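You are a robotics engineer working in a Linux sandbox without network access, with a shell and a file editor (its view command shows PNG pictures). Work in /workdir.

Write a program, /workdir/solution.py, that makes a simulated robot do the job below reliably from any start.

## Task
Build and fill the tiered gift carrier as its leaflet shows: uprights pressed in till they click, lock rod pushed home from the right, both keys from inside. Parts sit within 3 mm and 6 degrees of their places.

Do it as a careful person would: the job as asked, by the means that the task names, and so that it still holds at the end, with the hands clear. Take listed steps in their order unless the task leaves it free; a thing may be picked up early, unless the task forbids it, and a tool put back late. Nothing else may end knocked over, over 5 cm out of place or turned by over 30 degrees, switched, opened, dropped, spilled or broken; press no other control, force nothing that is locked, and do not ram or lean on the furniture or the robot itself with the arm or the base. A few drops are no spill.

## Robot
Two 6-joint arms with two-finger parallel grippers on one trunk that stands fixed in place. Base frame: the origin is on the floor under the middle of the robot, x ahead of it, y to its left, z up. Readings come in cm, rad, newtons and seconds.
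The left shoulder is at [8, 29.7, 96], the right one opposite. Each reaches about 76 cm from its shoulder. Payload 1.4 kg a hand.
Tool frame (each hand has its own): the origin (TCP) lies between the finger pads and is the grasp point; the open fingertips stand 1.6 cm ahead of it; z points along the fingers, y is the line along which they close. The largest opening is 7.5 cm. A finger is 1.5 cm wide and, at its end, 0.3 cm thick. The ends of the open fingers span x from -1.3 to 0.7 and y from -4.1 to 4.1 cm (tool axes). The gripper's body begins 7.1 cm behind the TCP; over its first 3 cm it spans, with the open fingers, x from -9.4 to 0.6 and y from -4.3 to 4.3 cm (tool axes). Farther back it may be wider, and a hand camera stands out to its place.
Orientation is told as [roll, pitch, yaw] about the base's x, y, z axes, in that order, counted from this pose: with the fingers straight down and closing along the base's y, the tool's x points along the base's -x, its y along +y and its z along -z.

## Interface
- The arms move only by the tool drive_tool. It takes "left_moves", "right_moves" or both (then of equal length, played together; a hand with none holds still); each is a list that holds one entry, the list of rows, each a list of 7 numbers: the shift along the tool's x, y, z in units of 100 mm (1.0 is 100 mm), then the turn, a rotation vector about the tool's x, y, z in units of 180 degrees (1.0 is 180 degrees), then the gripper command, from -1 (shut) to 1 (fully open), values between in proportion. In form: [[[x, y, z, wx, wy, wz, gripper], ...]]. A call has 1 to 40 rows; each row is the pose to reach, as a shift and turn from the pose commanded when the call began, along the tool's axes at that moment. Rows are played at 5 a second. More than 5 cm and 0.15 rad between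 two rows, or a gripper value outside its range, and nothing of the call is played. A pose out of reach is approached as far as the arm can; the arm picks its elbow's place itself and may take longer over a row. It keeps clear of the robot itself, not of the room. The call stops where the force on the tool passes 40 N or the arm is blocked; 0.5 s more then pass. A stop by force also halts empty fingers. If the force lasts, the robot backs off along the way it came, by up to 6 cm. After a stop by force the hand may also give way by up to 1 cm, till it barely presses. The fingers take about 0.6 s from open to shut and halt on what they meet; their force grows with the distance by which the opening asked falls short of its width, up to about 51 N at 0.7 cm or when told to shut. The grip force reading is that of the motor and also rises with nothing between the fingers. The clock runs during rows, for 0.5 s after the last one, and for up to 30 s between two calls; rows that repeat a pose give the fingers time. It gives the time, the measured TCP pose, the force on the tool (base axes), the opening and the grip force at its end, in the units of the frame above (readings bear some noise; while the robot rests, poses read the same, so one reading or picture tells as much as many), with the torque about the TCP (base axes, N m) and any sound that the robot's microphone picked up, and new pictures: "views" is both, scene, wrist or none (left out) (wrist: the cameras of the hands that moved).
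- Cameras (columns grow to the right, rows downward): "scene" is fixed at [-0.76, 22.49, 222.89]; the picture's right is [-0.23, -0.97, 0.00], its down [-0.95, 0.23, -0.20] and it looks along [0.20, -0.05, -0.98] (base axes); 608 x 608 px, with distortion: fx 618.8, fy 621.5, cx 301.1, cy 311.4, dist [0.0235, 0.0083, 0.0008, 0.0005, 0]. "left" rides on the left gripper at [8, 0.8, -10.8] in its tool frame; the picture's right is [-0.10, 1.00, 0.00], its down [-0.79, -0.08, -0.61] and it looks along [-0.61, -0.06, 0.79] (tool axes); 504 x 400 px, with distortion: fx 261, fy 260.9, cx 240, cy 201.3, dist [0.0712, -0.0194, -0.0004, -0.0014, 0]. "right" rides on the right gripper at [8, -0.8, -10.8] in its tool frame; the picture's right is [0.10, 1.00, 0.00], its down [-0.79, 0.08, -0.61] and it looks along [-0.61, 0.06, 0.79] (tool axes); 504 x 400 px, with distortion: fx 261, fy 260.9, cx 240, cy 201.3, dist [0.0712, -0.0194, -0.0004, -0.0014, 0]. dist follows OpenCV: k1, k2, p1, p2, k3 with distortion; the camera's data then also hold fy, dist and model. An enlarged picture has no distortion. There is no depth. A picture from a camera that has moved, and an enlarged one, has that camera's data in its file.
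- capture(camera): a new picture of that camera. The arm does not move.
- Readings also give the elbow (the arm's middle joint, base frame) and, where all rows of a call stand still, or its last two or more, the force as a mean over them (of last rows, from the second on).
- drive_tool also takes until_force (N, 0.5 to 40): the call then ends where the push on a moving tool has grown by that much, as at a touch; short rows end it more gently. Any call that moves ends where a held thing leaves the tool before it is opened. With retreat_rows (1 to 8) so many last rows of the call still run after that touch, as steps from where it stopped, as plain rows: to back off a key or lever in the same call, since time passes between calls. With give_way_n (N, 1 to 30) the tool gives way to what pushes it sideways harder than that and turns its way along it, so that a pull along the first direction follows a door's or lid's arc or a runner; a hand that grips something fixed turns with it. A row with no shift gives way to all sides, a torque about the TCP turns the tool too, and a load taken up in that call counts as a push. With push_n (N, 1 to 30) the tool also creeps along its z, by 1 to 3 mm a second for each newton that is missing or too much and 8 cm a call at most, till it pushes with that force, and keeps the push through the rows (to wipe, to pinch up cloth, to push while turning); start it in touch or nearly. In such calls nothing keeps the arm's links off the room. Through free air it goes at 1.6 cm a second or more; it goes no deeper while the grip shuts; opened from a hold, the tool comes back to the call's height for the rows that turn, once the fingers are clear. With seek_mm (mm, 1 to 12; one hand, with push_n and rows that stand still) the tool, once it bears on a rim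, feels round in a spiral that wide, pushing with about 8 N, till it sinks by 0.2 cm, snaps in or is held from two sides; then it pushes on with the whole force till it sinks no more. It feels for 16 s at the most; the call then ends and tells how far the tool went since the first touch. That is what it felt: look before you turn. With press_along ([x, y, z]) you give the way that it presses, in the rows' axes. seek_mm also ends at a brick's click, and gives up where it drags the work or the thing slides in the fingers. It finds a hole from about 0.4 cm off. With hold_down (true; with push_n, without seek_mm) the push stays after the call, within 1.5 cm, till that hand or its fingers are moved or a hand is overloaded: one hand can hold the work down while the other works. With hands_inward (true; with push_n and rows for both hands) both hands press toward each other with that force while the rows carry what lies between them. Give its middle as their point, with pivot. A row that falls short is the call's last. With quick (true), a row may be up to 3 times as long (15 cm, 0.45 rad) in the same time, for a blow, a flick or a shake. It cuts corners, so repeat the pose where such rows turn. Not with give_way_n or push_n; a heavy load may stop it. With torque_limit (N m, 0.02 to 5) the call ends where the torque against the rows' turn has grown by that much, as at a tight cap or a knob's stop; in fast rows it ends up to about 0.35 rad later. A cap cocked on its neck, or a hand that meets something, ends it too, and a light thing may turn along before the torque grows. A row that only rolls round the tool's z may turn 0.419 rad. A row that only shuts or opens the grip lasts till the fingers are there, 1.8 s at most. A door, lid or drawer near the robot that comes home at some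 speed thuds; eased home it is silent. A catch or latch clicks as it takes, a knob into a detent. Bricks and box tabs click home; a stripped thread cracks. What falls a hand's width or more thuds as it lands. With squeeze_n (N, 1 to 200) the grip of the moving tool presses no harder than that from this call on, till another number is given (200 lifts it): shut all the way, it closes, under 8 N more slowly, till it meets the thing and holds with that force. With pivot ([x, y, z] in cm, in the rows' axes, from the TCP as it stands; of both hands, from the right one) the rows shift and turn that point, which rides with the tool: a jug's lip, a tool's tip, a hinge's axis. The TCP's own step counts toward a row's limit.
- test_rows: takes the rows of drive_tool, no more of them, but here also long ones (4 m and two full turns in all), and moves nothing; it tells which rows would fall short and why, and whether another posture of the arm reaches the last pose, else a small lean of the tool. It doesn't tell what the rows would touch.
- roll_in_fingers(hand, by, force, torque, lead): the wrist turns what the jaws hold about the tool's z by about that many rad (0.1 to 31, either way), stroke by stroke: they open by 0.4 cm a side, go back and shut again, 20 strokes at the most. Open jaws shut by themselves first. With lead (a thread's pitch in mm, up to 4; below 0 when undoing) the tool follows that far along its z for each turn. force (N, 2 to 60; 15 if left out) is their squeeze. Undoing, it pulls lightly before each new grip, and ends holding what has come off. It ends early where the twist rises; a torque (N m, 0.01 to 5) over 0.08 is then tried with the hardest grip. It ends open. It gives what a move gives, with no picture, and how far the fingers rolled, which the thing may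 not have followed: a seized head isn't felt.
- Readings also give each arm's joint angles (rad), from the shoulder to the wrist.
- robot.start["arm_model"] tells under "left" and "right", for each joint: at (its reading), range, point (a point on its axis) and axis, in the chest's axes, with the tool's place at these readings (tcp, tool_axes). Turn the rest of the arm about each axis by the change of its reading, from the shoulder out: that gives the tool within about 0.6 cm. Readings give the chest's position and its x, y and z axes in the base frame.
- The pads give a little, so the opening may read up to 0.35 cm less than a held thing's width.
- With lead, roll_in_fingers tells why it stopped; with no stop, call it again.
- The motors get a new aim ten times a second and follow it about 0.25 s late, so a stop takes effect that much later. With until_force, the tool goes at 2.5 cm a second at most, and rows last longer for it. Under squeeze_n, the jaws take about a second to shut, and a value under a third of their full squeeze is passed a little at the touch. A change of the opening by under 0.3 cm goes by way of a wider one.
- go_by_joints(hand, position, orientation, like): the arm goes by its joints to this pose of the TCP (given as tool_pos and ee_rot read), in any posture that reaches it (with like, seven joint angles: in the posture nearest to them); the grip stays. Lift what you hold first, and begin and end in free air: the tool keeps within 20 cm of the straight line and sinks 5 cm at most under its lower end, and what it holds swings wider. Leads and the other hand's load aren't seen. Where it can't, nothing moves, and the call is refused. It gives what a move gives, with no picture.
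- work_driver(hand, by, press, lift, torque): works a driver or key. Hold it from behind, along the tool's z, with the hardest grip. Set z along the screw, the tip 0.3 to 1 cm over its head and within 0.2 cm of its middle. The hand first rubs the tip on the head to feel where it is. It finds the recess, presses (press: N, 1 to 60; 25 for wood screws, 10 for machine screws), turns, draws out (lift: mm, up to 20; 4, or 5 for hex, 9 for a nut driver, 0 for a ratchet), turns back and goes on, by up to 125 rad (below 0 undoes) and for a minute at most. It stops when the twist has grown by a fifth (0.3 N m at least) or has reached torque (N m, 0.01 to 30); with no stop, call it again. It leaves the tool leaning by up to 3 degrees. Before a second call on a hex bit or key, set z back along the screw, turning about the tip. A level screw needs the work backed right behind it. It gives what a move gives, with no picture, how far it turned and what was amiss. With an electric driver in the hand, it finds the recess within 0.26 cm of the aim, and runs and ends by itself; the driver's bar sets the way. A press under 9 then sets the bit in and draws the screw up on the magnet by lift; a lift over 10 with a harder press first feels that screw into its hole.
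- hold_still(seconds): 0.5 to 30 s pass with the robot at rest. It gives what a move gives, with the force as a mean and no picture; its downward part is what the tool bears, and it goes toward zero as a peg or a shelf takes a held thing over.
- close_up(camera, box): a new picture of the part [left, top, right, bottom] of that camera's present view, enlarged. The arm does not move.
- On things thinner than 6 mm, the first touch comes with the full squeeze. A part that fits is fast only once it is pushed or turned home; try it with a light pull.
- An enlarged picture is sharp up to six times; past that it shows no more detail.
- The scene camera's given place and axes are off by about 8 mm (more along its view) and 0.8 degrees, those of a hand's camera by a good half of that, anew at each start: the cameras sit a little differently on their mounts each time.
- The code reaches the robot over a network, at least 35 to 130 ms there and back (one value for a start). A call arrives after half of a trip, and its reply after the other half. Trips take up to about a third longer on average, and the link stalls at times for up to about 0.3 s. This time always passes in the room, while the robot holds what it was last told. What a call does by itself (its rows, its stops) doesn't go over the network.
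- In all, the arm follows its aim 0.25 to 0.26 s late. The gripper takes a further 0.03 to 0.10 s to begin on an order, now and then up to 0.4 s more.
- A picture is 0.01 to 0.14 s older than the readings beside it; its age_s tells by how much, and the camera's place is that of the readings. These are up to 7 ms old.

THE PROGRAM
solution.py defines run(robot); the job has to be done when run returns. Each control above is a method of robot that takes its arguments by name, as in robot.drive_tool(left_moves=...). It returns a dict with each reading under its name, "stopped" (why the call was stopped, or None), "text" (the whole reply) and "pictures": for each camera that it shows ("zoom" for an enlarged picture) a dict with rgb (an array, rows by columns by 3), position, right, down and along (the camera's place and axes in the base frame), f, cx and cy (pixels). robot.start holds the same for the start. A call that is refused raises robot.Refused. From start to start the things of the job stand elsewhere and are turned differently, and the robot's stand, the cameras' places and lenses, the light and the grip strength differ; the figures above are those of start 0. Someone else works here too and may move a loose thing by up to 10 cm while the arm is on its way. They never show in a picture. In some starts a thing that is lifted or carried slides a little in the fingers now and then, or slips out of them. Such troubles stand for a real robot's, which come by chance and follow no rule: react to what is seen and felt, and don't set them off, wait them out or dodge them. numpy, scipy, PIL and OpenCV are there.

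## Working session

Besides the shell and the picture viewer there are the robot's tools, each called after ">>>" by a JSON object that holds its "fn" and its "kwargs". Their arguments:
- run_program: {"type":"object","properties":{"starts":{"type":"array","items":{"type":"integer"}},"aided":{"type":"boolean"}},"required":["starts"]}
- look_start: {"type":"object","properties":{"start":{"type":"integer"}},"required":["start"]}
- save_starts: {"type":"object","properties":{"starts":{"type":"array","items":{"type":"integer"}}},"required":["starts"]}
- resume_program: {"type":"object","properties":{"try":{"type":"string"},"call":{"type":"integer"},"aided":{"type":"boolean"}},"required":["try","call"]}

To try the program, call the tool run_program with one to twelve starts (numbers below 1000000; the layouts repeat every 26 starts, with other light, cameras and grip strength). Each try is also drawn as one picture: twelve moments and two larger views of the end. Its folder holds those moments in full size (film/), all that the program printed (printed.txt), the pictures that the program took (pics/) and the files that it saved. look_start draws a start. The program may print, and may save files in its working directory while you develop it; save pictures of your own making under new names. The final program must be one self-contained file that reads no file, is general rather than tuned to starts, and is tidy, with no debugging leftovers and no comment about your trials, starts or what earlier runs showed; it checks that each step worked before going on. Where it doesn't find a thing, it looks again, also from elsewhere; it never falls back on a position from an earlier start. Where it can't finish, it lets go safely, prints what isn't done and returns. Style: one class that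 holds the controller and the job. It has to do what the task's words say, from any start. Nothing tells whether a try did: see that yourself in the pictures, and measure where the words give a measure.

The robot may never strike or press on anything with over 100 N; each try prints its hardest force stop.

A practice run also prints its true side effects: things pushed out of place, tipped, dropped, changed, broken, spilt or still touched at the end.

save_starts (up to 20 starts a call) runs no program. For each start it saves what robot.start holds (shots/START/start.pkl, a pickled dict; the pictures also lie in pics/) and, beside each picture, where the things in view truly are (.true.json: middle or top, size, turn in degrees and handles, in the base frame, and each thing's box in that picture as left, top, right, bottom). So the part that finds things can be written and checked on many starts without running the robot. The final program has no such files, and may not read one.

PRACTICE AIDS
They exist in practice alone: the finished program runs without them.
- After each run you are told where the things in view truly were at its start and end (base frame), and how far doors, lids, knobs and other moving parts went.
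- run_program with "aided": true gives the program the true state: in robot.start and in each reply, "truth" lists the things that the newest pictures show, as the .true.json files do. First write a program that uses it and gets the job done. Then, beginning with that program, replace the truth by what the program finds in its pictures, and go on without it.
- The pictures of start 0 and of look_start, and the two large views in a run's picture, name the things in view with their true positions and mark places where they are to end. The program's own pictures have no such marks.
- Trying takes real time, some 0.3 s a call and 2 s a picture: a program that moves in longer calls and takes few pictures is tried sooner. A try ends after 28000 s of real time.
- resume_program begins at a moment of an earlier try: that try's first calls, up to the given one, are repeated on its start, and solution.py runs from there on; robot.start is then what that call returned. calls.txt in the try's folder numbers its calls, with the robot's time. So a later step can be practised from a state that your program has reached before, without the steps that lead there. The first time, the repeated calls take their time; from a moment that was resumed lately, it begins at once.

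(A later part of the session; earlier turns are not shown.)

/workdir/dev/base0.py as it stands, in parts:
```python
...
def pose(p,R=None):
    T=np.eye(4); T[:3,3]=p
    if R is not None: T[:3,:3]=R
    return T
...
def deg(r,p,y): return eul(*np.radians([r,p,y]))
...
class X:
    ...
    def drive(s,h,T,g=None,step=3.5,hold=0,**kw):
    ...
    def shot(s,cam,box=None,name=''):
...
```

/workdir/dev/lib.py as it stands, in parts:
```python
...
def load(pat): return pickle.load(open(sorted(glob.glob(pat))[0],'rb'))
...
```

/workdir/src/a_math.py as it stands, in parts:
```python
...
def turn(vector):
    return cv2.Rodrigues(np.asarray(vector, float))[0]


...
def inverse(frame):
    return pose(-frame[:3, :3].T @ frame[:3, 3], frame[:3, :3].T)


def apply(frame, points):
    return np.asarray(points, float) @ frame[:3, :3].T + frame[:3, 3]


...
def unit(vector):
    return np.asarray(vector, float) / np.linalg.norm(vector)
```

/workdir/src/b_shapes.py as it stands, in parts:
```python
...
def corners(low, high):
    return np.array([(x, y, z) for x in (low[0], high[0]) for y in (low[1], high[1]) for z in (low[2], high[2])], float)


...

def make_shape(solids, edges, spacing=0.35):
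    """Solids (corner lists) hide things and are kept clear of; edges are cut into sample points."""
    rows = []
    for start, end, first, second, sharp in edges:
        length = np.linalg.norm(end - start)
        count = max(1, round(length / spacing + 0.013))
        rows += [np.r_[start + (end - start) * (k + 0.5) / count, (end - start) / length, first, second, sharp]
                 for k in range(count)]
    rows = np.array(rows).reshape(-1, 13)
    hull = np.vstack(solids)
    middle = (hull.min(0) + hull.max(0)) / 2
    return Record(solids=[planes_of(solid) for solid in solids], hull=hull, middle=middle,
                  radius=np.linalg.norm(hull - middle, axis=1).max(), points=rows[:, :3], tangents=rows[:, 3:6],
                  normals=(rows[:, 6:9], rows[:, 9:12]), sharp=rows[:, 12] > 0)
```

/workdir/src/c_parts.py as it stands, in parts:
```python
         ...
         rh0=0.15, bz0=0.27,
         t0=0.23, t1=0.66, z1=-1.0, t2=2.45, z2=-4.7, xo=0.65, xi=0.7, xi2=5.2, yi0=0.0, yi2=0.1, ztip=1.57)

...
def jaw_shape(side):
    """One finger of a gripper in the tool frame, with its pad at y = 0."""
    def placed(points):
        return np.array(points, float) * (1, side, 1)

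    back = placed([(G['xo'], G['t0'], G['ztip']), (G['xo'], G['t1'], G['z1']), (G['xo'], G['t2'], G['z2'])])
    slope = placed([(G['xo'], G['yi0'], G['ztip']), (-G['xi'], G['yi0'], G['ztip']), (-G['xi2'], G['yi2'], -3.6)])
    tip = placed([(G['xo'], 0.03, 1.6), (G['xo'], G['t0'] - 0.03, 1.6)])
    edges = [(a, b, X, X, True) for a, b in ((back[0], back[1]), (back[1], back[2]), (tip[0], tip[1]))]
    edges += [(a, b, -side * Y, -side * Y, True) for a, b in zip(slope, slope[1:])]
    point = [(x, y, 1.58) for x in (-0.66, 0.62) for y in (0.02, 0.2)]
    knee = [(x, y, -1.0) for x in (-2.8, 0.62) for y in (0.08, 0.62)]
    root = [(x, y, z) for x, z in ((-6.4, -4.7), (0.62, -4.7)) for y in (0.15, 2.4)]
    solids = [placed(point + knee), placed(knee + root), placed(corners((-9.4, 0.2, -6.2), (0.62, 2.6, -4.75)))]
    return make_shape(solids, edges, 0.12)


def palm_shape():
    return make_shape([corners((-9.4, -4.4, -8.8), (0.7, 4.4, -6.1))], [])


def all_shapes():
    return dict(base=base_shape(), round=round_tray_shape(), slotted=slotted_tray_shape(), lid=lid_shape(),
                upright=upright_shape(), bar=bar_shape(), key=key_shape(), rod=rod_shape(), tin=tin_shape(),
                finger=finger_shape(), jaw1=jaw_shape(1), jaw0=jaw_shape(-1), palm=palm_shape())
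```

```bash
cd /workdir
python3 - <<'EOF'
s=open('/workdir/src/c_parts.py').read()
s=s.replace("t0=0.23, t1=0.66, z1=-1.0, t2=2.45, z2=-4.7, xo=0.65, xi=0.7, xi2=5.2, yi0=0.0, yi2=0.1, ztip=1.57","t0=0.3, t1=0.77, z1=-1.07, t2=2.3, z2=-4.76, xo=0.65, xi=0.6, xi2=5.16, yi0=0.0, yi2=0.19, ztip=1.57")
s=s.replace("(-0.66, 0.62) for y in (0.02, 0.2)","(-0.58, 0.62) for y in (0.02, 0.28)").replace("(-2.8, 0.62) for y in (0.08, 0.62)","(-2.8, 0.62) for y in (0.12, 0.72)").replace("((-6.4, -4.7), (0.62, -4.7)) for y in (0.15, 2.4)","((-6.1, -4.7), (0.62, -4.7)) for y in (0.25, 2.25)")
s=s.replace("""    return make_shape([corners((-9.4, -4.4, -8.8), (0.7, 4.4, -6.1))], [])""","""    camera = apply(pose((8.8, 0, -12.55), turn(-Y * 37.6 * DEG)), corners((-1.15, -2.0, -1.15), (1.15, 2.0, 1.15)))
    return make_shape([corners((-9.4, -4.4, -8.8), (0.7, 4.4, -6.1)), corners((-9.3, -2.9, -14.7), (-1.5, 2.9, -8.8)),
                       corners((-1.5, -0.9, -13.3), (8, 0.9, -12.3)), camera], [])""")
open('/workdir/src/c_parts.py','w').write(s)
s=open('/workdir/src/b_shapes.py').read()
s=s.replace('''def make_shape(''','''def skin_of(solid, spacing):
    """Points spread over the surface of a convex solid."""
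    points = []
    for a, b, c in solid[ConvexHull(solid).simplices]:
        count = math.ceil(3 * max(np.linalg.norm(side) for side in (a - b, b - c, c - a)) / spacing)
        u, v = (grid.ravel() for grid in np.meshgrid(*[np.linspace(0, 1, count + 1)] * 2))
        points.append((a + u[:, None] * (b - a) + v[:, None] * (c - a))[u + v <= 1.001])
    points = np.vstack(points)
    points = points[np.argsort(-np.linalg.norm(points - solid.mean(0), axis=1))]
    return points[np.unique(np.round(points / spacing), axis=0, return_index=True)[1]]


def gap_to(points, bodies, limit=3.0):
    """For each point, a lower bound of its distance to the bodies (shape, pose), up to the limit."""
    gaps = np.full(len(points), limit)
    low, high = points.min(0) - limit, points.max(0) + limit
    for shape, frame in bodies:
        hull = apply(frame, shape.hull)
        if (hull.min(0) < high).all() and (hull.max(0) > low).all():
            local = apply(inverse(frame), points)
            for planes in shape.solids:
                gaps = np.minimum(gaps, (planes[:, :3] @ local.T + planes[:, 3:]).max(0))
    return gaps


def make_shape(''')
s=s.replace("def make_shape(solids, edges, spacing=0.35):","def make_shape(solids, edges, spacing=0.35, grain=1.0):")
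s=s.replace("hull=hull, middle=middle,","hull=hull, middle=middle,\n                  skin=np.vstack([skin_of(solid, grain) for solid in solids]) if grain else hull,")
open('/workdir/src/b_shapes.py','w').write(s)
EOF
cat > src/e_arm.py <<'EOF'


# ---------------------------------------------------------------- the arm's geometry

DOWN = np.diag([-1.0, 1.0, -1.0])
JOINTS = [0, 1, 3, 4, 5, 6]
SQUARE = np.array([0, 0, 1, 1, 1, 0]) * math.pi / 2


def chain(arm, angles):
    """The tool's pose, the joints' axes and points on them."""
    motion, axes, points = np.eye(4), [], []
    for axis, point, change in zip(arm.axes, arm.points, angles - arm.at):
        axes.append(motion[:3, :3] @ axis)
        points.append(apply(motion, point))
        swing = turn(axis * change)
        motion = motion @ pose(point - swing @ point, swing)
    return motion @ arm.tool, np.array(axes), np.array(points)


def make_arm(model, chest):
    """The arm's model, restated for the square posture: upper arm up, forearm ahead, fingers down."""
    arm = Record(at=np.array(model['at'])[JOINTS], axes=np.array([unit(model['axis'][k]) for k in JOINTS]),
                 points=apply(chest, np.array(model['point'])[JOINTS]),
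                 tool=chest @ pose(model['tcp'], Rotation.from_matrix(np.array(model['tool_axes']).T).as_matrix()))
    tool, axes, points = chain(arm, SQUARE)
    wrist = np.array([points[5, 0], points[5, 1], points[4, 2]])
    return Record(at=SQUARE, axes=axes, points=points, tool=tool, wrist=wrist, range=np.array(model['range'])[JOINTS],
                  wrist_in_tool=apply(inverse(tool), wrist))


def joint_angles(arm, tool):
    """The joint angles for a tool pose, elbow up; None if it is too far."""
    foot, shoulder, elbow, knuckle = arm.points[:4]
    wrist = apply(tool, arm.wrist_in_tool) - foot
    heading = math.atan2(wrist[1], wrist[0])
    rest = turn(-Z * heading) @ tool[:3, :3] @ DOWN
    pitch, roll = math.atan2(rest[0, 2], rest[2, 2]), -math.asin(np.clip(rest[1, 2], -1, 1))
    spin = math.atan2(rest[1, 0], rest[1, 1])
    drop = knuckle[2] - arm.wrist[2]
    ahead = math.hypot(*wrist[:2]) + drop * math.sin(pitch) - (shoulder[0] - foot[0])
    above = wrist[2] + drop * math.cos(pitch) - (shoulder[2] - foot[2])
    upper, fore = np.linalg.norm(elbow - shoulder), np.linalg.norm(knuckle - elbow)
    cosine = (ahead ** 2 + above ** 2 - upper ** 2 - fore ** 2) / (2 * upper * fore)
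    if abs(cosine) > 1:
        return None
    bend = math.acos(cosine)
    lean = math.atan2(ahead, above) - math.atan2(fore * math.sin(bend), upper + fore * cosine)
    bend -= math.atan2(knuckle[0] - elbow[0], knuckle[2] - elbow[2])
    signs = np.sign(arm.axes[range(6), (2, 1, 1, 1, 0, 2)])
    return SQUARE + signs * (heading, lean, bend, pitch - lean - bend, roll, spin)


def joint_room(arm, angles):
    """How far the posture is from the nearest joint limit, or from a stretched elbow."""
    if angles is None:
        return -1.0
    return min((angles - arm.range[:, 0]).min(), (arm.range[:, 1] - angles).min(), angles[2] - 0.45)
EOF
cat > tmp/t7.py <<'EOF'
exec(open('dev/lib.py').read())
s=pickle.load(open('shots/4/start.pkl','rb'))
rng=np.random.default_rng(0)
for h in ('left','right'):
    arm=make_arm(s['arm_model'][h],pose((0,0,96)))
    e=[]
    for i in range(200):
        q=SQUARE+rng.uniform(-1,1,6)*[1,.5,.8,.6,1,1.5]-[0,-.4,0,.6,0,0]; T=chain(arm,q)[0]; q2=joint_angles(arm,T); e.append(np.abs(q2-q).max())
    print(np.sort(e)[[100,190,199]])
t=time.time(); S=all_shapes(); print(time.time()-t,{k:(len(v.points),len(v.skin)) for k,v in S.items()})
EOF
python3 tmp/t7.py
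cat dev/base0.py > solution.py; cat >> solution.py <<'EOF'
def run(robot):
    x=X(robot)
    for a,p in ((30,(22,48,99)),(65,(13,56,99)),(95,(0,56,99))):
        for h,sg in (('left',1),('right',-1)): x.drive(h,pose([p[0],sg*p[1],p[2]],deg(0,0,sg*a)),step=4.5)
    p=robot.start['pictures']['scene']
    def zoom(P,rad,name):
        c=np.array([p['right'],p['down'],p['along']])@(np.array(P)-p['position']); u=p['f']*c[0]/c[2]+p['cx']; v=p['f']*c[1]/c[2]+p['cy']
        H,W=p['rgb'].shape[:2]; hw=min(max(p['f']*rad/c[2],W/12),W/2); hh=hw*H/W
        u=np.clip(u,hw,W-hw); v=np.clip(v,hh,H-hh)
        x.shot('scene',[int(u-hw),int(v-hh),int(u+hw),int(v+hh)],name)
    x.shot('scene',[0,0,608,608],'full')
    for y in (-42,0,42): zoom([45,y,75],33,'tile')
    b=[t for t in robot.capture(camera='scene')['truth'] if t['name']=='carrier base'][0]['centre']
    zoom([b[0]+29,b[1]+15,88],19,'leaf')
    # bias test: how the arm closes in on a target
    if False: pass
EOF
```

```text
[0.    0.    0.001]
[0. 0. 0.]
0.5364770889282227 {'base': (1084, 822), 'round': (792, 738), 'slotted': (862, 738), 'lid': (712, 247), 'upright': (422, 242), 'bar': (472, 230), 'key': (276, 24), 'rod': (3488, 34), 'tin': (352, 58), 'finger': (378, 74), 'jaw1': (124, 198), 'jaw0': (124, 198), 'palm': (0, 642)}
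```

>>> {"fn": "run_program", "kwargs": {"starts": [0,1,2,3,5,6,7,8,9,10,11,12], "aided": true}}

```text
start 0: the program ran to its end; ended at 11 s after 12 calls; force stops 0; side effects: none; picture: runs/007_start0/film.png
truly, at the start (base frame, cm): carrier base middle [39.2, 11.8, 75.2], turned -101.0 degrees; round-welled tray middle [37.5, 35.0, 76.2], turned -90.0 degrees; slotted tray middle [41.1, -11.0, 76.2], turned -3.0 degrees; little tea tin middle [22.2, 47.7, 75.3], turned 165.0 degrees; little tea tin middle [41.8, 54.0, 75.3], turned 21.0 degrees; little tea tin middle [34.7, 52.7, 75.3], turned -17.0 degrees; little tea tin middle [58.8, 22.0, 75.3], turned 74.0 degrees; wrapped tea finger middle [34.6, -24.1, 75.1], turned -13.0 degrees; wrapped tea finger middle [40.9, -32.7, 75.1], turned -170.0 degrees; wrapped tea finger middle [47.2, -30.5, 75.1], turned -7.0 degrees; carrier lid middle [53.6, 39.7, 75.7], turned -76.0 degrees; lock rod middle [56.5, -14.4, 74.5], turned -99.0 degrees; carrier handle bar middle [52.6, 13.0, 74.6], turned -90.0 degrees; brass handle key middle [26.5, -15.0, 74.8], turned -113.0 degrees; brass handle key middle [40.4, -22.4, 74.8], turned 20.0 degrees; carrier upright middle [26.1, 26.1, 74.6], turned -86.0 degrees
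truly, at the end (base frame, cm): carrier base middle [39.2, 11.8, 75.2], turned -101.0 degrees; round-welled tray middle [37.5, 35.0, 76.2], turned -90.0 degrees; slotted tray middle [41.1, -11.0, 76.2], turned -3.0 degrees; little tea tin middle [22.2, 47.7, 75.3], turned 165.0 degrees; little tea tin middle [41.8, 54.0, 75.3], turned 21.0 degrees; little tea tin middle [34.7, 52.7, 75.3], turned -17.0 degrees; little tea tin middle [58.8, 22.0, 75.3], turned 74.0 degrees; wrapped tea finger middle [34.6, -24.1, 75.1], turned -13.0 degrees; wrapped tea finger middle [40.9, -32.7, 75.1], turned -170.0 degrees; wrapped tea finger middle [47.2, -30.5, 75.1], turned -7.0 degrees; carrier lid middle [53.6, 39.7, 75.7], turned -76.0 degrees; lock rod middle [56.5, -14.4, 74.5], turned -99.0 degrees; carrier handle bar middle [52.6, 13.0, 74.6], turned -90.0 degrees; brass handle key middle [26.5, -15.0, 74.8], turned -113.0 degrees; brass handle key middle [40.4, -22.4, 74.8], turned 20.0 degrees; carrier upright middle [26.1, 26.1, 74.6], turned -86.0 degrees

start 1: the program ran to its end; ended at 11 s after 12 calls; force stops 0; side effects: none; picture: runs/007_start1/film.png
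truly, at the start (base frame, cm): carrier base middle [45.4, -11.0, 75.2], turned -87.0 degrees; round-welled tray middle [43.4, 13.0, 76.2], turned -87.0 degrees; slotted tray middle [45.7, -32.9, 76.2], turned 1.0 degrees; little tea tin middle [44.9, 29.5, 75.3], turned -175.0 degrees; little tea tin middle [39.8, 39.4, 75.3], turned -145.0 degrees; little tea tin middle [32.3, 14.2, 75.3], turned -136.0 degrees; little tea tin middle [65.3, 34.8, 75.3], turned -110.0 degrees; wrapped tea finger middle [44.3, -49.9, 75.1], turned -156.0 degrees; wrapped tea finger middle [45.4, -60.3, 75.1], turned -60.0 degrees; wrapped tea finger middle [51.8, -48.3, 75.1], turned -8.0 degrees; carrier lid middle [59.1, 15.5, 75.7], turned -82.0 degrees; lock rod middle [59.7, -37.0, 74.5], turned -86.0 degrees; carrier handle bar middle [59.5, -8.3, 74.6], turned -89.0 degrees; brass handle key middle [36.8, -43.0, 74.8], turned -28.0 degrees; brass handle key middle [29.1, -47.7, 74.8], turned -33.0 degrees; carrier upright middle [31.6, -1.3, 74.6], turned -83.0 degrees
truly, at the end (base frame, cm): carrier base middle [45.4, -11.0, 75.2], turned -87.0 degrees; round-welled tray middle [43.4, 13.0, 76.2], turned -87.0 degrees; slotted tray middle [45.7, -32.9, 76.2], turned 1.0 degrees; little tea tin middle [44.9, 29.5, 75.3], turned -175.0 degrees; little tea tin middle [39.8, 39.4, 75.3], turned -145.0 degrees; little tea tin middle [32.3, 14.2, 75.3], turned -136.0 degrees; little tea tin middle [65.3, 34.8, 75.3], turned -110.0 degrees; wrapped tea finger middle [44.3, -49.9, 75.1], turned -156.0 degrees; wrapped tea finger middle [45.4, -60.3, 75.1], turned -60.0 degrees; wrapped tea finger middle [51.8, -48.3, 75.1], turned -8.0 degrees; carrier lid middle [59.1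, 15.5, 75.7], turned -82.0 degrees; lock rod middle [59.7, -37.0, 74.5], turned -86.0 degrees; carrier handle bar middle [59.5, -8.3, 74.6], turned -89.0 degrees; brass handle key middle [36.8, -43.0, 74.8], turned -28.0 degrees; brass handle key middle [29.1, -47.7, 74.8], turned -33.0 degrees; carrier upright middle [31.6, -1.3, 74.6], turned -83.0 degrees

start 2: the program ran to its end; ended at 11 s after 12 calls; force stops 0; side effects: none; picture: runs/007_start2/film.png
truly, at the start (base frame, cm): carrier base middle [38.6, 13.7, 75.2], turned -96.0 degrees; round-welled tray middle [38.0, 35.5, 76.2], turned -90.0 degrees; slotted tray middle [38.6, -10.0, 76.2], turned -93.0 degrees; little tea tin middle [26.3, 60.0, 75.3], turned -155.0 degrees; little tea tin middle [38.7, 49.6, 75.3], turned 65.0 degrees; little tea tin middle [50.7, 54.1, 75.3], turned 5.0 degrees; little tea tin middle [34.2, 60.5, 75.3], turned 57.0 degrees; wrapped tea finger middle [28.7, -34.2, 75.1], turned 101.0 degrees; wrapped tea finger middle [48.5, -5.1, 75.1], turned 6.0 degrees; wrapped tea finger middle [40.6, -26.5, 75.1], turned -108.0 degrees; carrier lid middle [52.6, 38.2, 75.7], turned -93.0 degrees; lock rod middle [55.4, -8.8, 74.5], turned -89.0 degrees; carrier handle bar middle [52.1, 15.4, 74.6], turned -104.0 degrees; brass handle key middle [27.2, -14.0, 74.8], turned 1.0 degrees; brass handle key middle [25.5, -21.8, 74.8], turned -24.0 degrees; carrier upright middle [26.2, 29.1, 74.6], turned -98.0 degrees
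truly, at the end (base frame, cm): carrier base middle [38.6, 13.7, 75.2], turned -96.0 degrees; round-welled tray middle [38.0, 35.5, 76.2], turned -90.0 degrees; slotted tray middle [38.6, -10.0, 76.2], turned -93.0 degrees; little tea tin middle [26.3, 60.0, 75.3], turned -155.0 degrees; little tea tin middle [38.7, 49.6, 75.3], turned 65.0 degrees; little tea tin middle [50.7, 54.1, 75.3], turned 5.0 degrees; little tea tin middle [34.2, 60.5, 75.3], turned 57.0 degrees; wrapped tea finger middle [28.7, -34.2, 75.1], turned 101.0 degrees; wrapped tea finger middle [48.5, -5.1, 75.1], turned 6.0 degrees; wrapped tea finger middle [40.6, -26.5, 75.1], turned -108.0 degrees; carrier lid middle [52.6, 38.2, 75.7], turned -93.0 degrees; lock rod middle [55.4, -8.8, 74.5], turned -89.0 degrees; carrier handle bar middle [52.1, 15.4, 74.6], turned -104.0 degrees; brass handle key middle [27.2, -14.0, 74.8], turned 1.0 degrees; brass handle key middle [25.5, -21.8, 74.8], turned -24.0 degrees; carrier upright middle [26.2, 29.1, 74.6], turned -98.0 degrees

start 3: the program ran to its end; ended at 12 s after 12 calls; force stops 0; side effects: none; picture: runs/007_start3/film.png
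truly, at the start (base frame, cm): carrier base middle [46.3, 6.8, 75.2], turned -94.0 degrees; round-welled tray middle [42.4, 30.2, 76.2], turned -92.0 degrees; slotted tray middle [46.7, -14.9, 76.2], turned -85.0 degrees; little tea tin middle [38.1, 49.8, 75.3], turned 68.0 degrees; little tea tin middle [48.9, 45.4, 75.3], turned -30.0 degrees; little tea tin middle [36.5, 56.5, 75.3], turned -175.0 degrees; little tea tin middle [59.1, 49.8, 75.3], turned 64.0 degrees; wrapped tea finger middle [39.2, -39.9, 75.1], turned -117.0 degrees; wrapped tea finger middle [42.9, -30.0, 75.1], turned 16.0 degrees; wrapped tea finger middle [52.5, -29.6, 75.1], turned -120.0 degrees; carrier lid middle [57.8, 28.9, 75.7], turned -97.0 degrees; lock rod middle [62.5, -16.5, 74.5], turned -93.0 degrees; carrier handle bar middle [58.5, 7.9, 74.6], turned -92.0 degrees; brass handle key middle [36.7, -19.6, 74.8], turned 174.0 degrees; brass handle key middle [30.0, -17.0, 74.8], turned 64.0 degrees; carrier upright middle [31.0, 17.3, 74.6], turned -88.0 degrees
truly, at the end (base frame, cm): carrier base middle [46.3, 6.8, 75.2], turned -94.0 degrees; round-welled tray middle [42.4, 30.2, 76.2], turned -92.0 degrees; slotted tray middle [46.7, -14.9, 76.2], turned -85.0 degrees; little tea tin middle [38.1, 49.8, 75.3], turned 68.0 degrees; little tea tin middle [48.9, 45.4, 75.3], turned -30.0 degrees; little tea tin middle [36.5, 56.5, 75.3], turned -175.0 degrees; little tea tin middle [59.1, 49.8, 75.3], turned 64.0 degrees; wrapped tea finger middle [39.2, -39.9, 75.1], turned -117.0 degrees; wrapped tea finger middle [42.9, -30.0, 75.1], turned 16.0 degrees; wrapped tea finger middle [52.5, -29.6, 75.1], turned -120.0 degrees; carrier lid middle [57.8, 28.9, 75.7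], turned -97.0 degrees; lock rod middle [62.5, -16.5, 74.5], turned -93.0 degrees; carrier handle bar middle [58.5, 7.9, 74.6], turned -92.0 degrees; brass handle key middle [36.7, -19.6, 74.8], turned 174.0 degrees; brass handle key middle [30.0, -17.0, 74.8], turned 64.0 degrees; carrier upright middle [31.0, 17.3, 74.6], turned -88.0 degrees

start 5: the program ran to its end; ended at 11 s after 12 calls; force stops 0; side effects: none; picture: runs/007_start5/film.png
truly, at the start (base frame, cm): carrier base middle [40.0, 3.9, 75.2], turned -79.0 degrees; round-welled tray middle [38.0, 25.5, 76.2], turned -90.0 degrees; slotted tray middle [41.5, -21.3, 76.2], turned 85.0 degrees; little tea tin middle [38.8, 47.3, 75.3], turned -37.0 degrees; little tea tin middle [30.3, 45.7, 75.3], turned -9.0 degrees; little tea tin middle [35.0, 38.4, 75.3], turned -71.0 degrees; little tea tin middle [46.3, 50.9, 75.3], turned -24.0 degrees; wrapped tea finger middle [34.8, -44.0, 75.1], turned -73.0 degrees; wrapped tea finger middle [46.5, -36.8, 75.1], turned -40.0 degrees; wrapped tea finger middle [28.2, -37.1, 75.1], turned 90.0 degrees; carrier lid middle [54.9, 26.5, 75.7], turned -93.0 degrees; lock rod middle [55.8, -22.1, 74.5], turned -79.0 degrees; carrier handle bar middle [55.2, 4.7, 74.6], turned -87.0 degrees; brass handle key middle [38.6, -33.9, 74.8], turned -173.0 degrees; brass handle key middle [24.9, -46.1, 74.8], turned -153.0 degrees; carrier upright middle [24.8, 14.8, 74.6], turned -89.0 degrees
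truly, at the end (base frame, cm): carrier base middle [40.0, 3.9, 75.2], turned -79.0 degrees; round-welled tray middle [38.0, 25.5, 76.2], turned -90.0 degrees; slotted tray middle [41.5, -21.3, 76.2], turned 85.0 degrees; little tea tin middle [38.8, 47.3, 75.3], turned -37.0 degrees; little tea tin middle [30.3, 45.7, 75.3], turned -9.0 degrees; little tea tin middle [35.0, 38.4, 75.3], turned -71.0 degrees; little tea tin middle [46.3, 50.9, 75.3], turned -24.0 degrees; wrapped tea finger middle [34.8, -44.0, 75.1], turned -73.0 degrees; wrapped tea finger middle [46.5, -36.8, 75.1], turned -40.0 degrees; wrapped tea finger middle [28.2, -37.1, 75.1], turned 90.0 degrees; carrier lid middle [54.9, 26.5, 75.7], turned -93.0 degrees; lock rod middle [55.8, -22.1, 74.5], turned -79.0 degrees; carrier handle bar middle [55.2, 4.7, 74.6], turned -87.0 degrees; brass handle key middle [38.6, -33.9, 74.8], turned -173.0 degrees; brass handle key middle [24.9, -46.1, 74.8], turned -153.0 degrees; carrier upright middle [24.8, 14.8, 74.6], turned -89.0 degrees

start 6: the program ran to its end; ended at 12 s after 12 calls; force stops 0; side effects: none; picture: runs/007_start6/film.png
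truly, at the start (base frame, cm): carrier base middle [48.2, -5.3, 75.2], turned -86.0 degrees; round-welled tray middle [48.6, 16.0, 76.2], turned -92.0 degrees; slotted tray middle [49.9, -28.7, 76.2], turned -99.0 degrees; little tea tin middle [59.5, 36.1, 75.3], turned -53.0 degrees; little tea tin middle [68.2, 41.2, 75.3], turned -5.0 degrees; little tea tin middle [42.8, 31.0, 75.3], turned 171.0 degrees; little tea tin middle [36.9, 21.4, 75.3], turned -34.0 degrees; wrapped tea finger middle [51.0, -44.7, 75.1], turned -4.0 degrees; wrapped tea finger middle [43.1, -56.0, 75.1], turned -57.0 degrees; wrapped tea finger middle [60.1, -49.1, 75.1], turned 49.0 degrees; carrier lid middle [63.7, 19.8, 75.7], turned -86.0 degrees; lock rod middle [62.1, -32.0, 74.5], turned -92.0 degrees; carrier handle bar middle [64.0, -1.4, 74.6], turned -83.0 degrees; brass handle key middle [35.8, -35.4, 74.8], turned 138.0 degrees; brass handle key middle [44.6, -44.2, 74.8], turned -66.0 degrees; carrier upright middle [35.8, 5.8, 74.6], turned -94.0 degrees
truly, at the end (base frame, cm): carrier base middle [48.2, -5.3, 75.2], turned -86.0 degrees; round-welled tray middle [48.6, 16.0, 76.2], turned -92.0 degrees; slotted tray middle [49.9, -28.7, 76.2], turned -99.0 degrees; little tea tin middle [59.5, 36.1, 75.3], turned -53.0 degrees; little tea tin middle [68.2, 41.2, 75.3], turned -5.0 degrees; little tea tin middle [42.8, 31.0, 75.3], turned 171.0 degrees; little tea tin middle [36.9, 21.4, 75.3], turned -34.0 degrees; wrapped tea finger middle [51.0, -44.7, 75.1], turned -4.0 degrees; wrapped tea finger middle [43.1, -56.0, 75.1], turned -57.0 degrees; wrapped tea finger middle [60.1, -49.1, 75.1], turned 49.0 degrees; carrier lid middle [63.7, 19.8, 75.7],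 turned -86.0 degrees; lock rod middle [62.1, -32.0, 74.5], turned -92.0 degrees; carrier handle bar middle [64.0, -1.4, 74.6], turned -83.0 degrees; brass handle key middle [35.8, -35.4, 74.8], turned 138.0 degrees; brass handle key middle [44.6, -44.2, 74.8], turned -66.0 degrees; carrier upright middle [35.8, 5.8, 74.6], turned -94.0 degrees

start 7: the program ran to its end; ended at 11 s after 12 calls; force stops 0; side effects: none; picture: runs/007_start7/film.png
truly, at the start (base frame, cm): carrier base middle [46.5, -1.1, 75.2], turned -92.0 degrees; round-welled tray middle [42.9, 25.3, 76.2], turned -87.0 degrees; slotted tray middle [43.0, -24.5, 76.2], turned -90.0 degrees; little tea tin middle [31.7, 42.2, 75.3], turned 169.0 degrees; little tea tin middle [29.8, 25.0, 75.3], turned -65.0 degrees; little tea tin middle [57.7, 35.6, 75.3], turned 63.0 degrees; little tea tin middle [39.3, 42.1, 75.3], turned 66.0 degrees; wrapped tea finger middle [45.9, -45.3, 75.1], turned -177.0 degrees; wrapped tea finger middle [59.3, -44.8, 75.1], turned -49.0 degrees; wrapped tea finger middle [53.0, -33.0, 75.1], turned -12.0 degrees; carrier lid middle [59.3, 22.1, 75.7], turned -85.0 degrees; lock rod middle [59.4, -22.8, 74.5], turned -100.0 degrees; carrier handle bar middle [59.7, 1.2, 74.6], turned -86.0 degrees; brass handle key middle [33.6, -33.9, 74.8], turned -97.0 degrees; brass handle key middle [35.0, -38.9, 74.8], turned 116.0 degrees; carrier upright middle [32.0, 10.3, 74.6], turned -99.0 degrees
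truly, at the end (base frame, cm): carrier base middle [46.5, -1.1, 75.2], turned -92.0 degrees; round-welled tray middle [42.9, 25.3, 76.2], turned -87.0 degrees; slotted tray middle [43.0, -24.5, 76.2], turned -90.0 degrees; little tea tin middle [31.7, 42.2, 75.3], turned 169.0 degrees; little tea tin middle [29.8, 25.0, 75.3], turned -65.0 degrees; little tea tin middle [57.7, 35.6, 75.3], turned 63.0 degrees; little tea tin middle [39.3, 42.1, 75.3], turned 66.0 degrees; wrapped tea finger middle [45.9, -45.3, 75.1], turned -177.0 degrees; wrapped tea finger middle [59.3, -44.8, 75.1], turned -49.0 degrees; wrapped tea finger middle [53.0, -33.0, 75.1], turned -12.0 degrees; carrier lid middle [59.3, 22.1, 75.7], turned -85.0 degrees; lock rod middle [59.4, -22.8, 74.5], turned -100.0 degrees; carrier handle bar middle [59.7, 1.2, 74.6], turned -86.0 degrees; brass handle key middle [33.6, -33.9, 74.8], turned -97.0 degrees; brass handle key middle [35.0, -38.9, 74.8], turned 116.0 degrees; carrier upright middle [32.0, 10.3, 74.6], turned -99.0 degrees

start 8: the program ran to its end; ended at 11 s after 12 calls; force stops 0; side effects: none; picture: runs/007_start8/film.png
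truly, at the start (base frame, cm): carrier base middle [44.7, 4.9, 75.2], turned -92.0 degrees; round-welled tray middle [42.2, 26.9, 76.2], turned -90.0 degrees; slotted tray middle [47.1, -23.6, 76.2], turned 180.0 degrees; little tea tin middle [34.4, 48.6, 75.3], turned 111.0 degrees; little tea tin middle [45.3, 41.7, 75.3], turned -113.0 degrees; little tea tin middle [48.5, 53.6, 75.3], turned -171.0 degrees; little tea tin middle [59.5, 43.9, 75.3], turned -66.0 degrees; wrapped tea finger middle [45.5, -12.5, 75.1], turned -67.0 degrees; wrapped tea finger middle [47.9, -43.2, 75.1], turned -175.0 degrees; wrapped tea finger middle [36.1, -45.0, 75.1], turned -92.0 degrees; carrier lid middle [58.0, 25.5, 75.7], turned -90.0 degrees; lock rod middle [61.5, -23.0, 74.5], turned -86.0 degrees; carrier handle bar middle [60.3, 3.8, 74.6], turned -87.0 degrees; brass handle key middle [47.5, -34.6, 74.8], turned -114.0 degrees; brass handle key middle [32.1, -32.4, 74.8], turned 161.0 degrees; carrier upright middle [31.1, 13.8, 74.6], turned -92.0 degrees
truly, at the end (base frame, cm): carrier base middle [44.7, 4.9, 75.2], turned -92.0 degrees; round-welled tray middle [42.2, 26.9, 76.2], turned -90.0 degrees; slotted tray middle [47.1, -23.6, 76.2], turned 180.0 degrees; little tea tin middle [34.4, 48.6, 75.3], turned 111.0 degrees; little tea tin middle [45.3, 41.7, 75.3], turned -113.0 degrees; little tea tin middle [48.5, 53.6, 75.3], turned -171.0 degrees; little tea tin middle [59.5, 43.9, 75.3], turned -66.0 degrees; wrapped tea finger middle [45.5, -12.5, 75.1], turned -67.0 degrees; wrapped tea finger middle [47.9, -43.2, 75.1], turned -175.0 degrees; wrapped tea finger middle [36.1, -45.0, 75.1], turned -92.0 degrees; carrier lid middle [58.0, 25.5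, 75.7], turned -90.0 degrees; lock rod middle [61.5, -23.0, 74.5], turned -86.0 degrees; carrier handle bar middle [60.3, 3.8, 74.6], turned -87.0 degrees; brass handle key middle [47.5, -34.6, 74.8], turned -114.0 degrees; brass handle key middle [32.1, -32.4, 74.8], turned 161.0 degrees; carrier upright middle [31.1, 13.8, 74.6], turned -92.0 degrees

start 9: the program ran to its end; ended at 12 s after 12 calls; force stops 0; side effects: none; picture: runs/007_start9/film.png
truly, at the start (base frame, cm): carrier base middle [43.1, -3.6, 75.2], turned -91.0 degrees; round-welled tray middle [43.0, 20.5, 76.2], turned -90.0 degrees; slotted tray middle [48.5, -27.0, 76.2], turned -91.0 degrees; little tea tin middle [31.5, 27.6, 75.3], turned 70.0 degrees; little tea tin middle [33.1, 38.6, 75.3], turned -110.0 degrees; little tea tin middle [40.0, 36.8, 75.3], turned -19.0 degrees; little tea tin middle [61.5, 40.9, 75.3], turned 111.0 degrees; wrapped tea finger middle [53.6, -47.6, 75.1], turned 0.0 degrees; wrapped tea finger middle [43.5, -40.5, 75.1], turned 108.0 degrees; wrapped tea finger middle [35.0, -47.7, 75.1], turned 109.0 degrees; carrier lid middle [57.9, 22.5, 75.7], turned -91.0 degrees; lock rod middle [62.6, -24.8, 74.5], turned -93.0 degrees; carrier handle bar middle [56.7, -1.3, 74.6], turned -78.0 degrees; brass handle key middle [36.9, -25.2, 74.8], turned 42.0 degrees; brass handle key middle [35.5, -34.6, 74.8], turned 7.0 degrees; carrier upright middle [31.3, 13.0, 74.6], turned -85.0 degrees
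truly, at the end (base frame, cm): carrier base middle [43.1, -3.6, 75.2], turned -91.0 degrees; round-welled tray middle [43.0, 20.5, 76.2], turned -90.0 degrees; slotted tray middle [48.5, -27.0, 76.2], turned -91.0 degrees; little tea tin middle [31.5, 27.6, 75.3], turned 70.0 degrees; little tea tin middle [33.1, 38.6, 75.3], turned -110.0 degrees; little tea tin middle [40.0, 36.8, 75.3], turned -19.0 degrees; little tea tin middle [61.5, 40.9, 75.3], turned 111.0 degrees; wrapped tea finger middle [53.6, -47.6, 75.1], turned 0.0 degrees; wrapped tea finger middle [43.5, -40.5, 75.1], turned 108.0 degrees; wrapped tea finger middle [35.0, -47.7, 75.1], turned 109.0 degrees; carrier lid middle [57.9, 22.5, 75.7], turned -91.0 degrees; lock rod middle [62.6, -24.8, 74.5], turned -93.0 degrees; carrier handle bar middle [56.7, -1.3, 74.6], turned -78.0 degrees; brass handle key middle [36.9, -25.2, 74.8], turned 42.0 degrees; brass handle key middle [35.5, -34.6, 74.8], turned 7.0 degrees; carrier upright middle [31.3, 13.0, 74.6], turned -85.0 degrees

start 10: the program ran to its end; ended at 10 s after 12 calls; force stops 0; side effects: none; picture: runs/007_start10/film.png
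truly, at the start (base frame, cm): carrier base middle [40.5, -2.6, 75.2], turned -85.0 degrees; round-welled tray middle [38.0, 23.1, 76.2], turned -86.0 degrees; slotted tray middle [42.9, -23.9, 76.2], turned -89.0 degrees; little tea tin middle [41.4, 44.5, 75.3], turned 85.0 degrees; little tea tin middle [38.9, 37.9, 75.3], turned 171.0 degrees; little tea tin middle [27.4, 45.5, 75.3], turned 21.0 degrees; little tea tin middle [51.9, 38.7, 75.3], turned -134.0 degrees; wrapped tea finger middle [34.0, -46.1, 75.1], turned -172.0 degrees; wrapped tea finger middle [33.1, -31.2, 75.1], turned -10.0 degrees; wrapped tea finger middle [50.6, -46.5, 75.1], turned 16.0 degrees; carrier lid middle [53.3, 20.4, 75.7], turned -90.0 degrees; lock rod middle [57.1, -31.1, 74.5], turned -96.0 degrees; carrier handle bar middle [56.6, -4.0, 74.6], turned -91.0 degrees; brass handle key middle [23.4, -33.9, 74.8], turned -142.0 degrees; brass handle key middle [25.0, -38.8, 74.8], turned -8.0 degrees; carrier upright middle [27.2, 7.6, 74.6], turned -90.0 degrees
truly, at the end (base frame, cm): carrier base middle [40.5, -2.6, 75.2], turned -85.0 degrees; round-welled tray middle [38.0, 23.1, 76.2], turned -86.0 degrees; slotted tray middle [42.9, -23.9, 76.2], turned -89.0 degrees; little tea tin middle [41.4, 44.5, 75.3], turned 85.0 degrees; little tea tin middle [38.9, 37.9, 75.3], turned 171.0 degrees; little tea tin middle [27.4, 45.5, 75.3], turned 21.0 degrees; little tea tin middle [51.9, 38.7, 75.3], turned -134.0 degrees; wrapped tea finger middle [34.0, -46.1, 75.1], turned -172.0 degrees; wrapped tea finger middle [33.1, -31.2, 75.1], turned -10.0 degrees; wrapped tea finger middle [50.6, -46.5, 75.1], turned 16.0 degrees; carrier lid middle [53.3, 20.4, 75.7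], turned -90.0 degrees; lock rod middle [57.1, -31.1, 74.5], turned -96.0 degrees; carrier handle bar middle [56.6, -4.0, 74.6], turned -91.0 degrees; brass handle key middle [23.4, -33.9, 74.8], turned -142.0 degrees; brass handle key middle [25.0, -38.8, 74.8], turned -8.0 degrees; carrier upright middle [27.2, 7.6, 74.6], turned -90.0 degrees

start 11: the program ran to its end; ended at 12 s after 12 calls; force stops 0; side effects: none; picture: runs/007_start11/film.png
truly, at the start (base frame, cm): carrier base middle [39.1, -4.9, 75.2], turned -86.0 degrees; round-welled tray middle [38.8, 17.9, 76.2], turned -87.0 degrees; slotted tray middle [45.6, -29.9, 76.2], turned -93.0 degrees; little tea tin middle [34.7, 46.5, 75.3], turned 105.0 degrees; little tea tin middle [49.0, 43.2, 75.3], turned -115.0 degrees; little tea tin middle [26.2, 27.0, 75.3], turned -9.0 degrees; little tea tin middle [40.1, 33.8, 75.3], turned 101.0 degrees; wrapped tea finger middle [31.0, -33.8, 75.1], turned 137.0 degrees; wrapped tea finger middle [33.8, -51.6, 75.1], turned 94.0 degrees; wrapped tea finger middle [44.8, -50.2, 75.1], turned -30.0 degrees; carrier lid middle [53.4, 20.4, 75.7], turned -89.0 degrees; lock rod middle [55.9, -25.4, 74.5], turned -86.0 degrees; carrier handle bar middle [56.2, -0.9, 74.6], turned -85.0 degrees; brass handle key middle [34.3, -23.0, 74.8], turned -148.0 degrees; brass handle key middle [30.4, -43.2, 74.8], turned 151.0 degrees; carrier upright middle [25.1, 8.7, 74.6], turned -96.0 degrees
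truly, at the end (base frame, cm): carrier base middle [39.1, -4.9, 75.2], turned -86.0 degrees; round-welled tray middle [38.8, 17.9, 76.2], turned -87.0 degrees; slotted tray middle [45.6, -29.9, 76.2], turned -93.0 degrees; little tea tin middle [34.7, 46.5, 75.3], turned 105.0 degrees; little tea tin middle [49.0, 43.2, 75.3], turned -115.0 degrees; little tea tin middle [26.2, 27.0, 75.3], turned -9.0 degrees; little tea tin middle [40.1, 33.8, 75.3], turned 101.0 degrees; wrapped tea finger middle [31.0, -33.8, 75.1], turned 137.0 degrees; wrapped tea finger middle [33.8, -51.6, 75.1], turned 94.0 degrees; wrapped tea finger middle [44.8, -50.2, 75.1], turned -30.0 degrees; carrier lid middle [53.4, 20.4, 75.7], turned -89.0 degrees; lock rod middle [55.9, -25.4, 74.5], turned -86.0 degrees; carrier handle bar middle [56.2, -0.9, 74.6], turned -85.0 degrees; brass handle key middle [34.3, -23.0, 74.8], turned -148.0 degrees; brass handle key middle [30.4, -43.2, 74.8], turned 151.0 degrees; carrier upright middle [25.1, 8.7, 74.6], turned -96.0 degrees

start 12: the program ran to its end; ended at 11 s after 12 calls; force stops 0; side effects: none; picture: runs/007_start12/film.png
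truly, at the start (base frame, cm): carrier base middle [43.3, 8.7, 75.2], turned -84.0 degrees; round-welled tray middle [42.8, 31.1, 76.2], turned -86.0 degrees; slotted tray middle [47.4, -14.5, 76.2], turned 174.0 degrees; little tea tin middle [48.1, 44.2, 75.3], turned -113.0 degrees; little tea tin middle [39.9, 56.4, 75.3], turned -3.0 degrees; little tea tin middle [56.1, 44.3, 75.3], turned -120.0 degrees; little tea tin middle [50.2, 57.0, 75.3], turned 136.0 degrees; wrapped tea finger middle [44.8, -30.5, 75.1], turned 99.0 degrees; wrapped tea finger middle [60.2, -35.9, 75.1], turned -146.0 degrees; wrapped tea finger middle [46.9, -41.1, 75.1], turned -46.0 degrees; carrier lid middle [58.7, 29.1, 75.7], turned -90.0 degrees; lock rod middle [58.8, -18.5, 74.5], turned -91.0 degrees; carrier handle bar middle [59.3, 8.6, 74.6], turned -86.0 degrees; brass handle key middle [32.3, -19.4, 74.8], turned -154.0 degrees; brass handle key middle [39.0, -36.8, 74.8], turned 166.0 degrees; carrier upright middle [31.6, 22.6, 74.6], turned -87.0 degrees
truly, at the end (base frame, cm): carrier base middle [43.3, 8.7, 75.2], turned -84.0 degrees; round-welled tray middle [42.8, 31.1, 76.2], turned -86.0 degrees; slotted tray middle [47.4, -14.5, 76.2], turned 174.0 degrees; little tea tin middle [48.1, 44.2, 75.3], turned -113.0 degrees; little tea tin middle [39.9, 56.4, 75.3], turned -3.0 degrees; little tea tin middle [56.1, 44.3, 75.3], turned -120.0 degrees; little tea tin middle [50.2, 57.0, 75.3], turned 136.0 degrees; wrapped tea finger middle [44.8, -30.5, 75.1], turned 99.0 degrees; wrapped tea finger middle [60.2, -35.9, 75.1], turned -146.0 degrees; wrapped tea finger middle [46.9, -41.1, 75.1], turned -46.0 degrees; carrier lid middle [58.7, 29.1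, 75.7], turned -90.0 degrees; lock rod middle [58.8, -18.5, 74.5], turned -91.0 degrees; carrier handle bar middle [59.3, 8.6, 74.6], turned -86.0 degrees; brass handle key middle [32.3, -19.4, 74.8], turned -154.0 degrees; brass handle key middle [39.0, -36.8, 74.8], turned 166.0 degrees; carrier upright middle [31.6, 22.6, 74.6], turned -87.0 degrees
```

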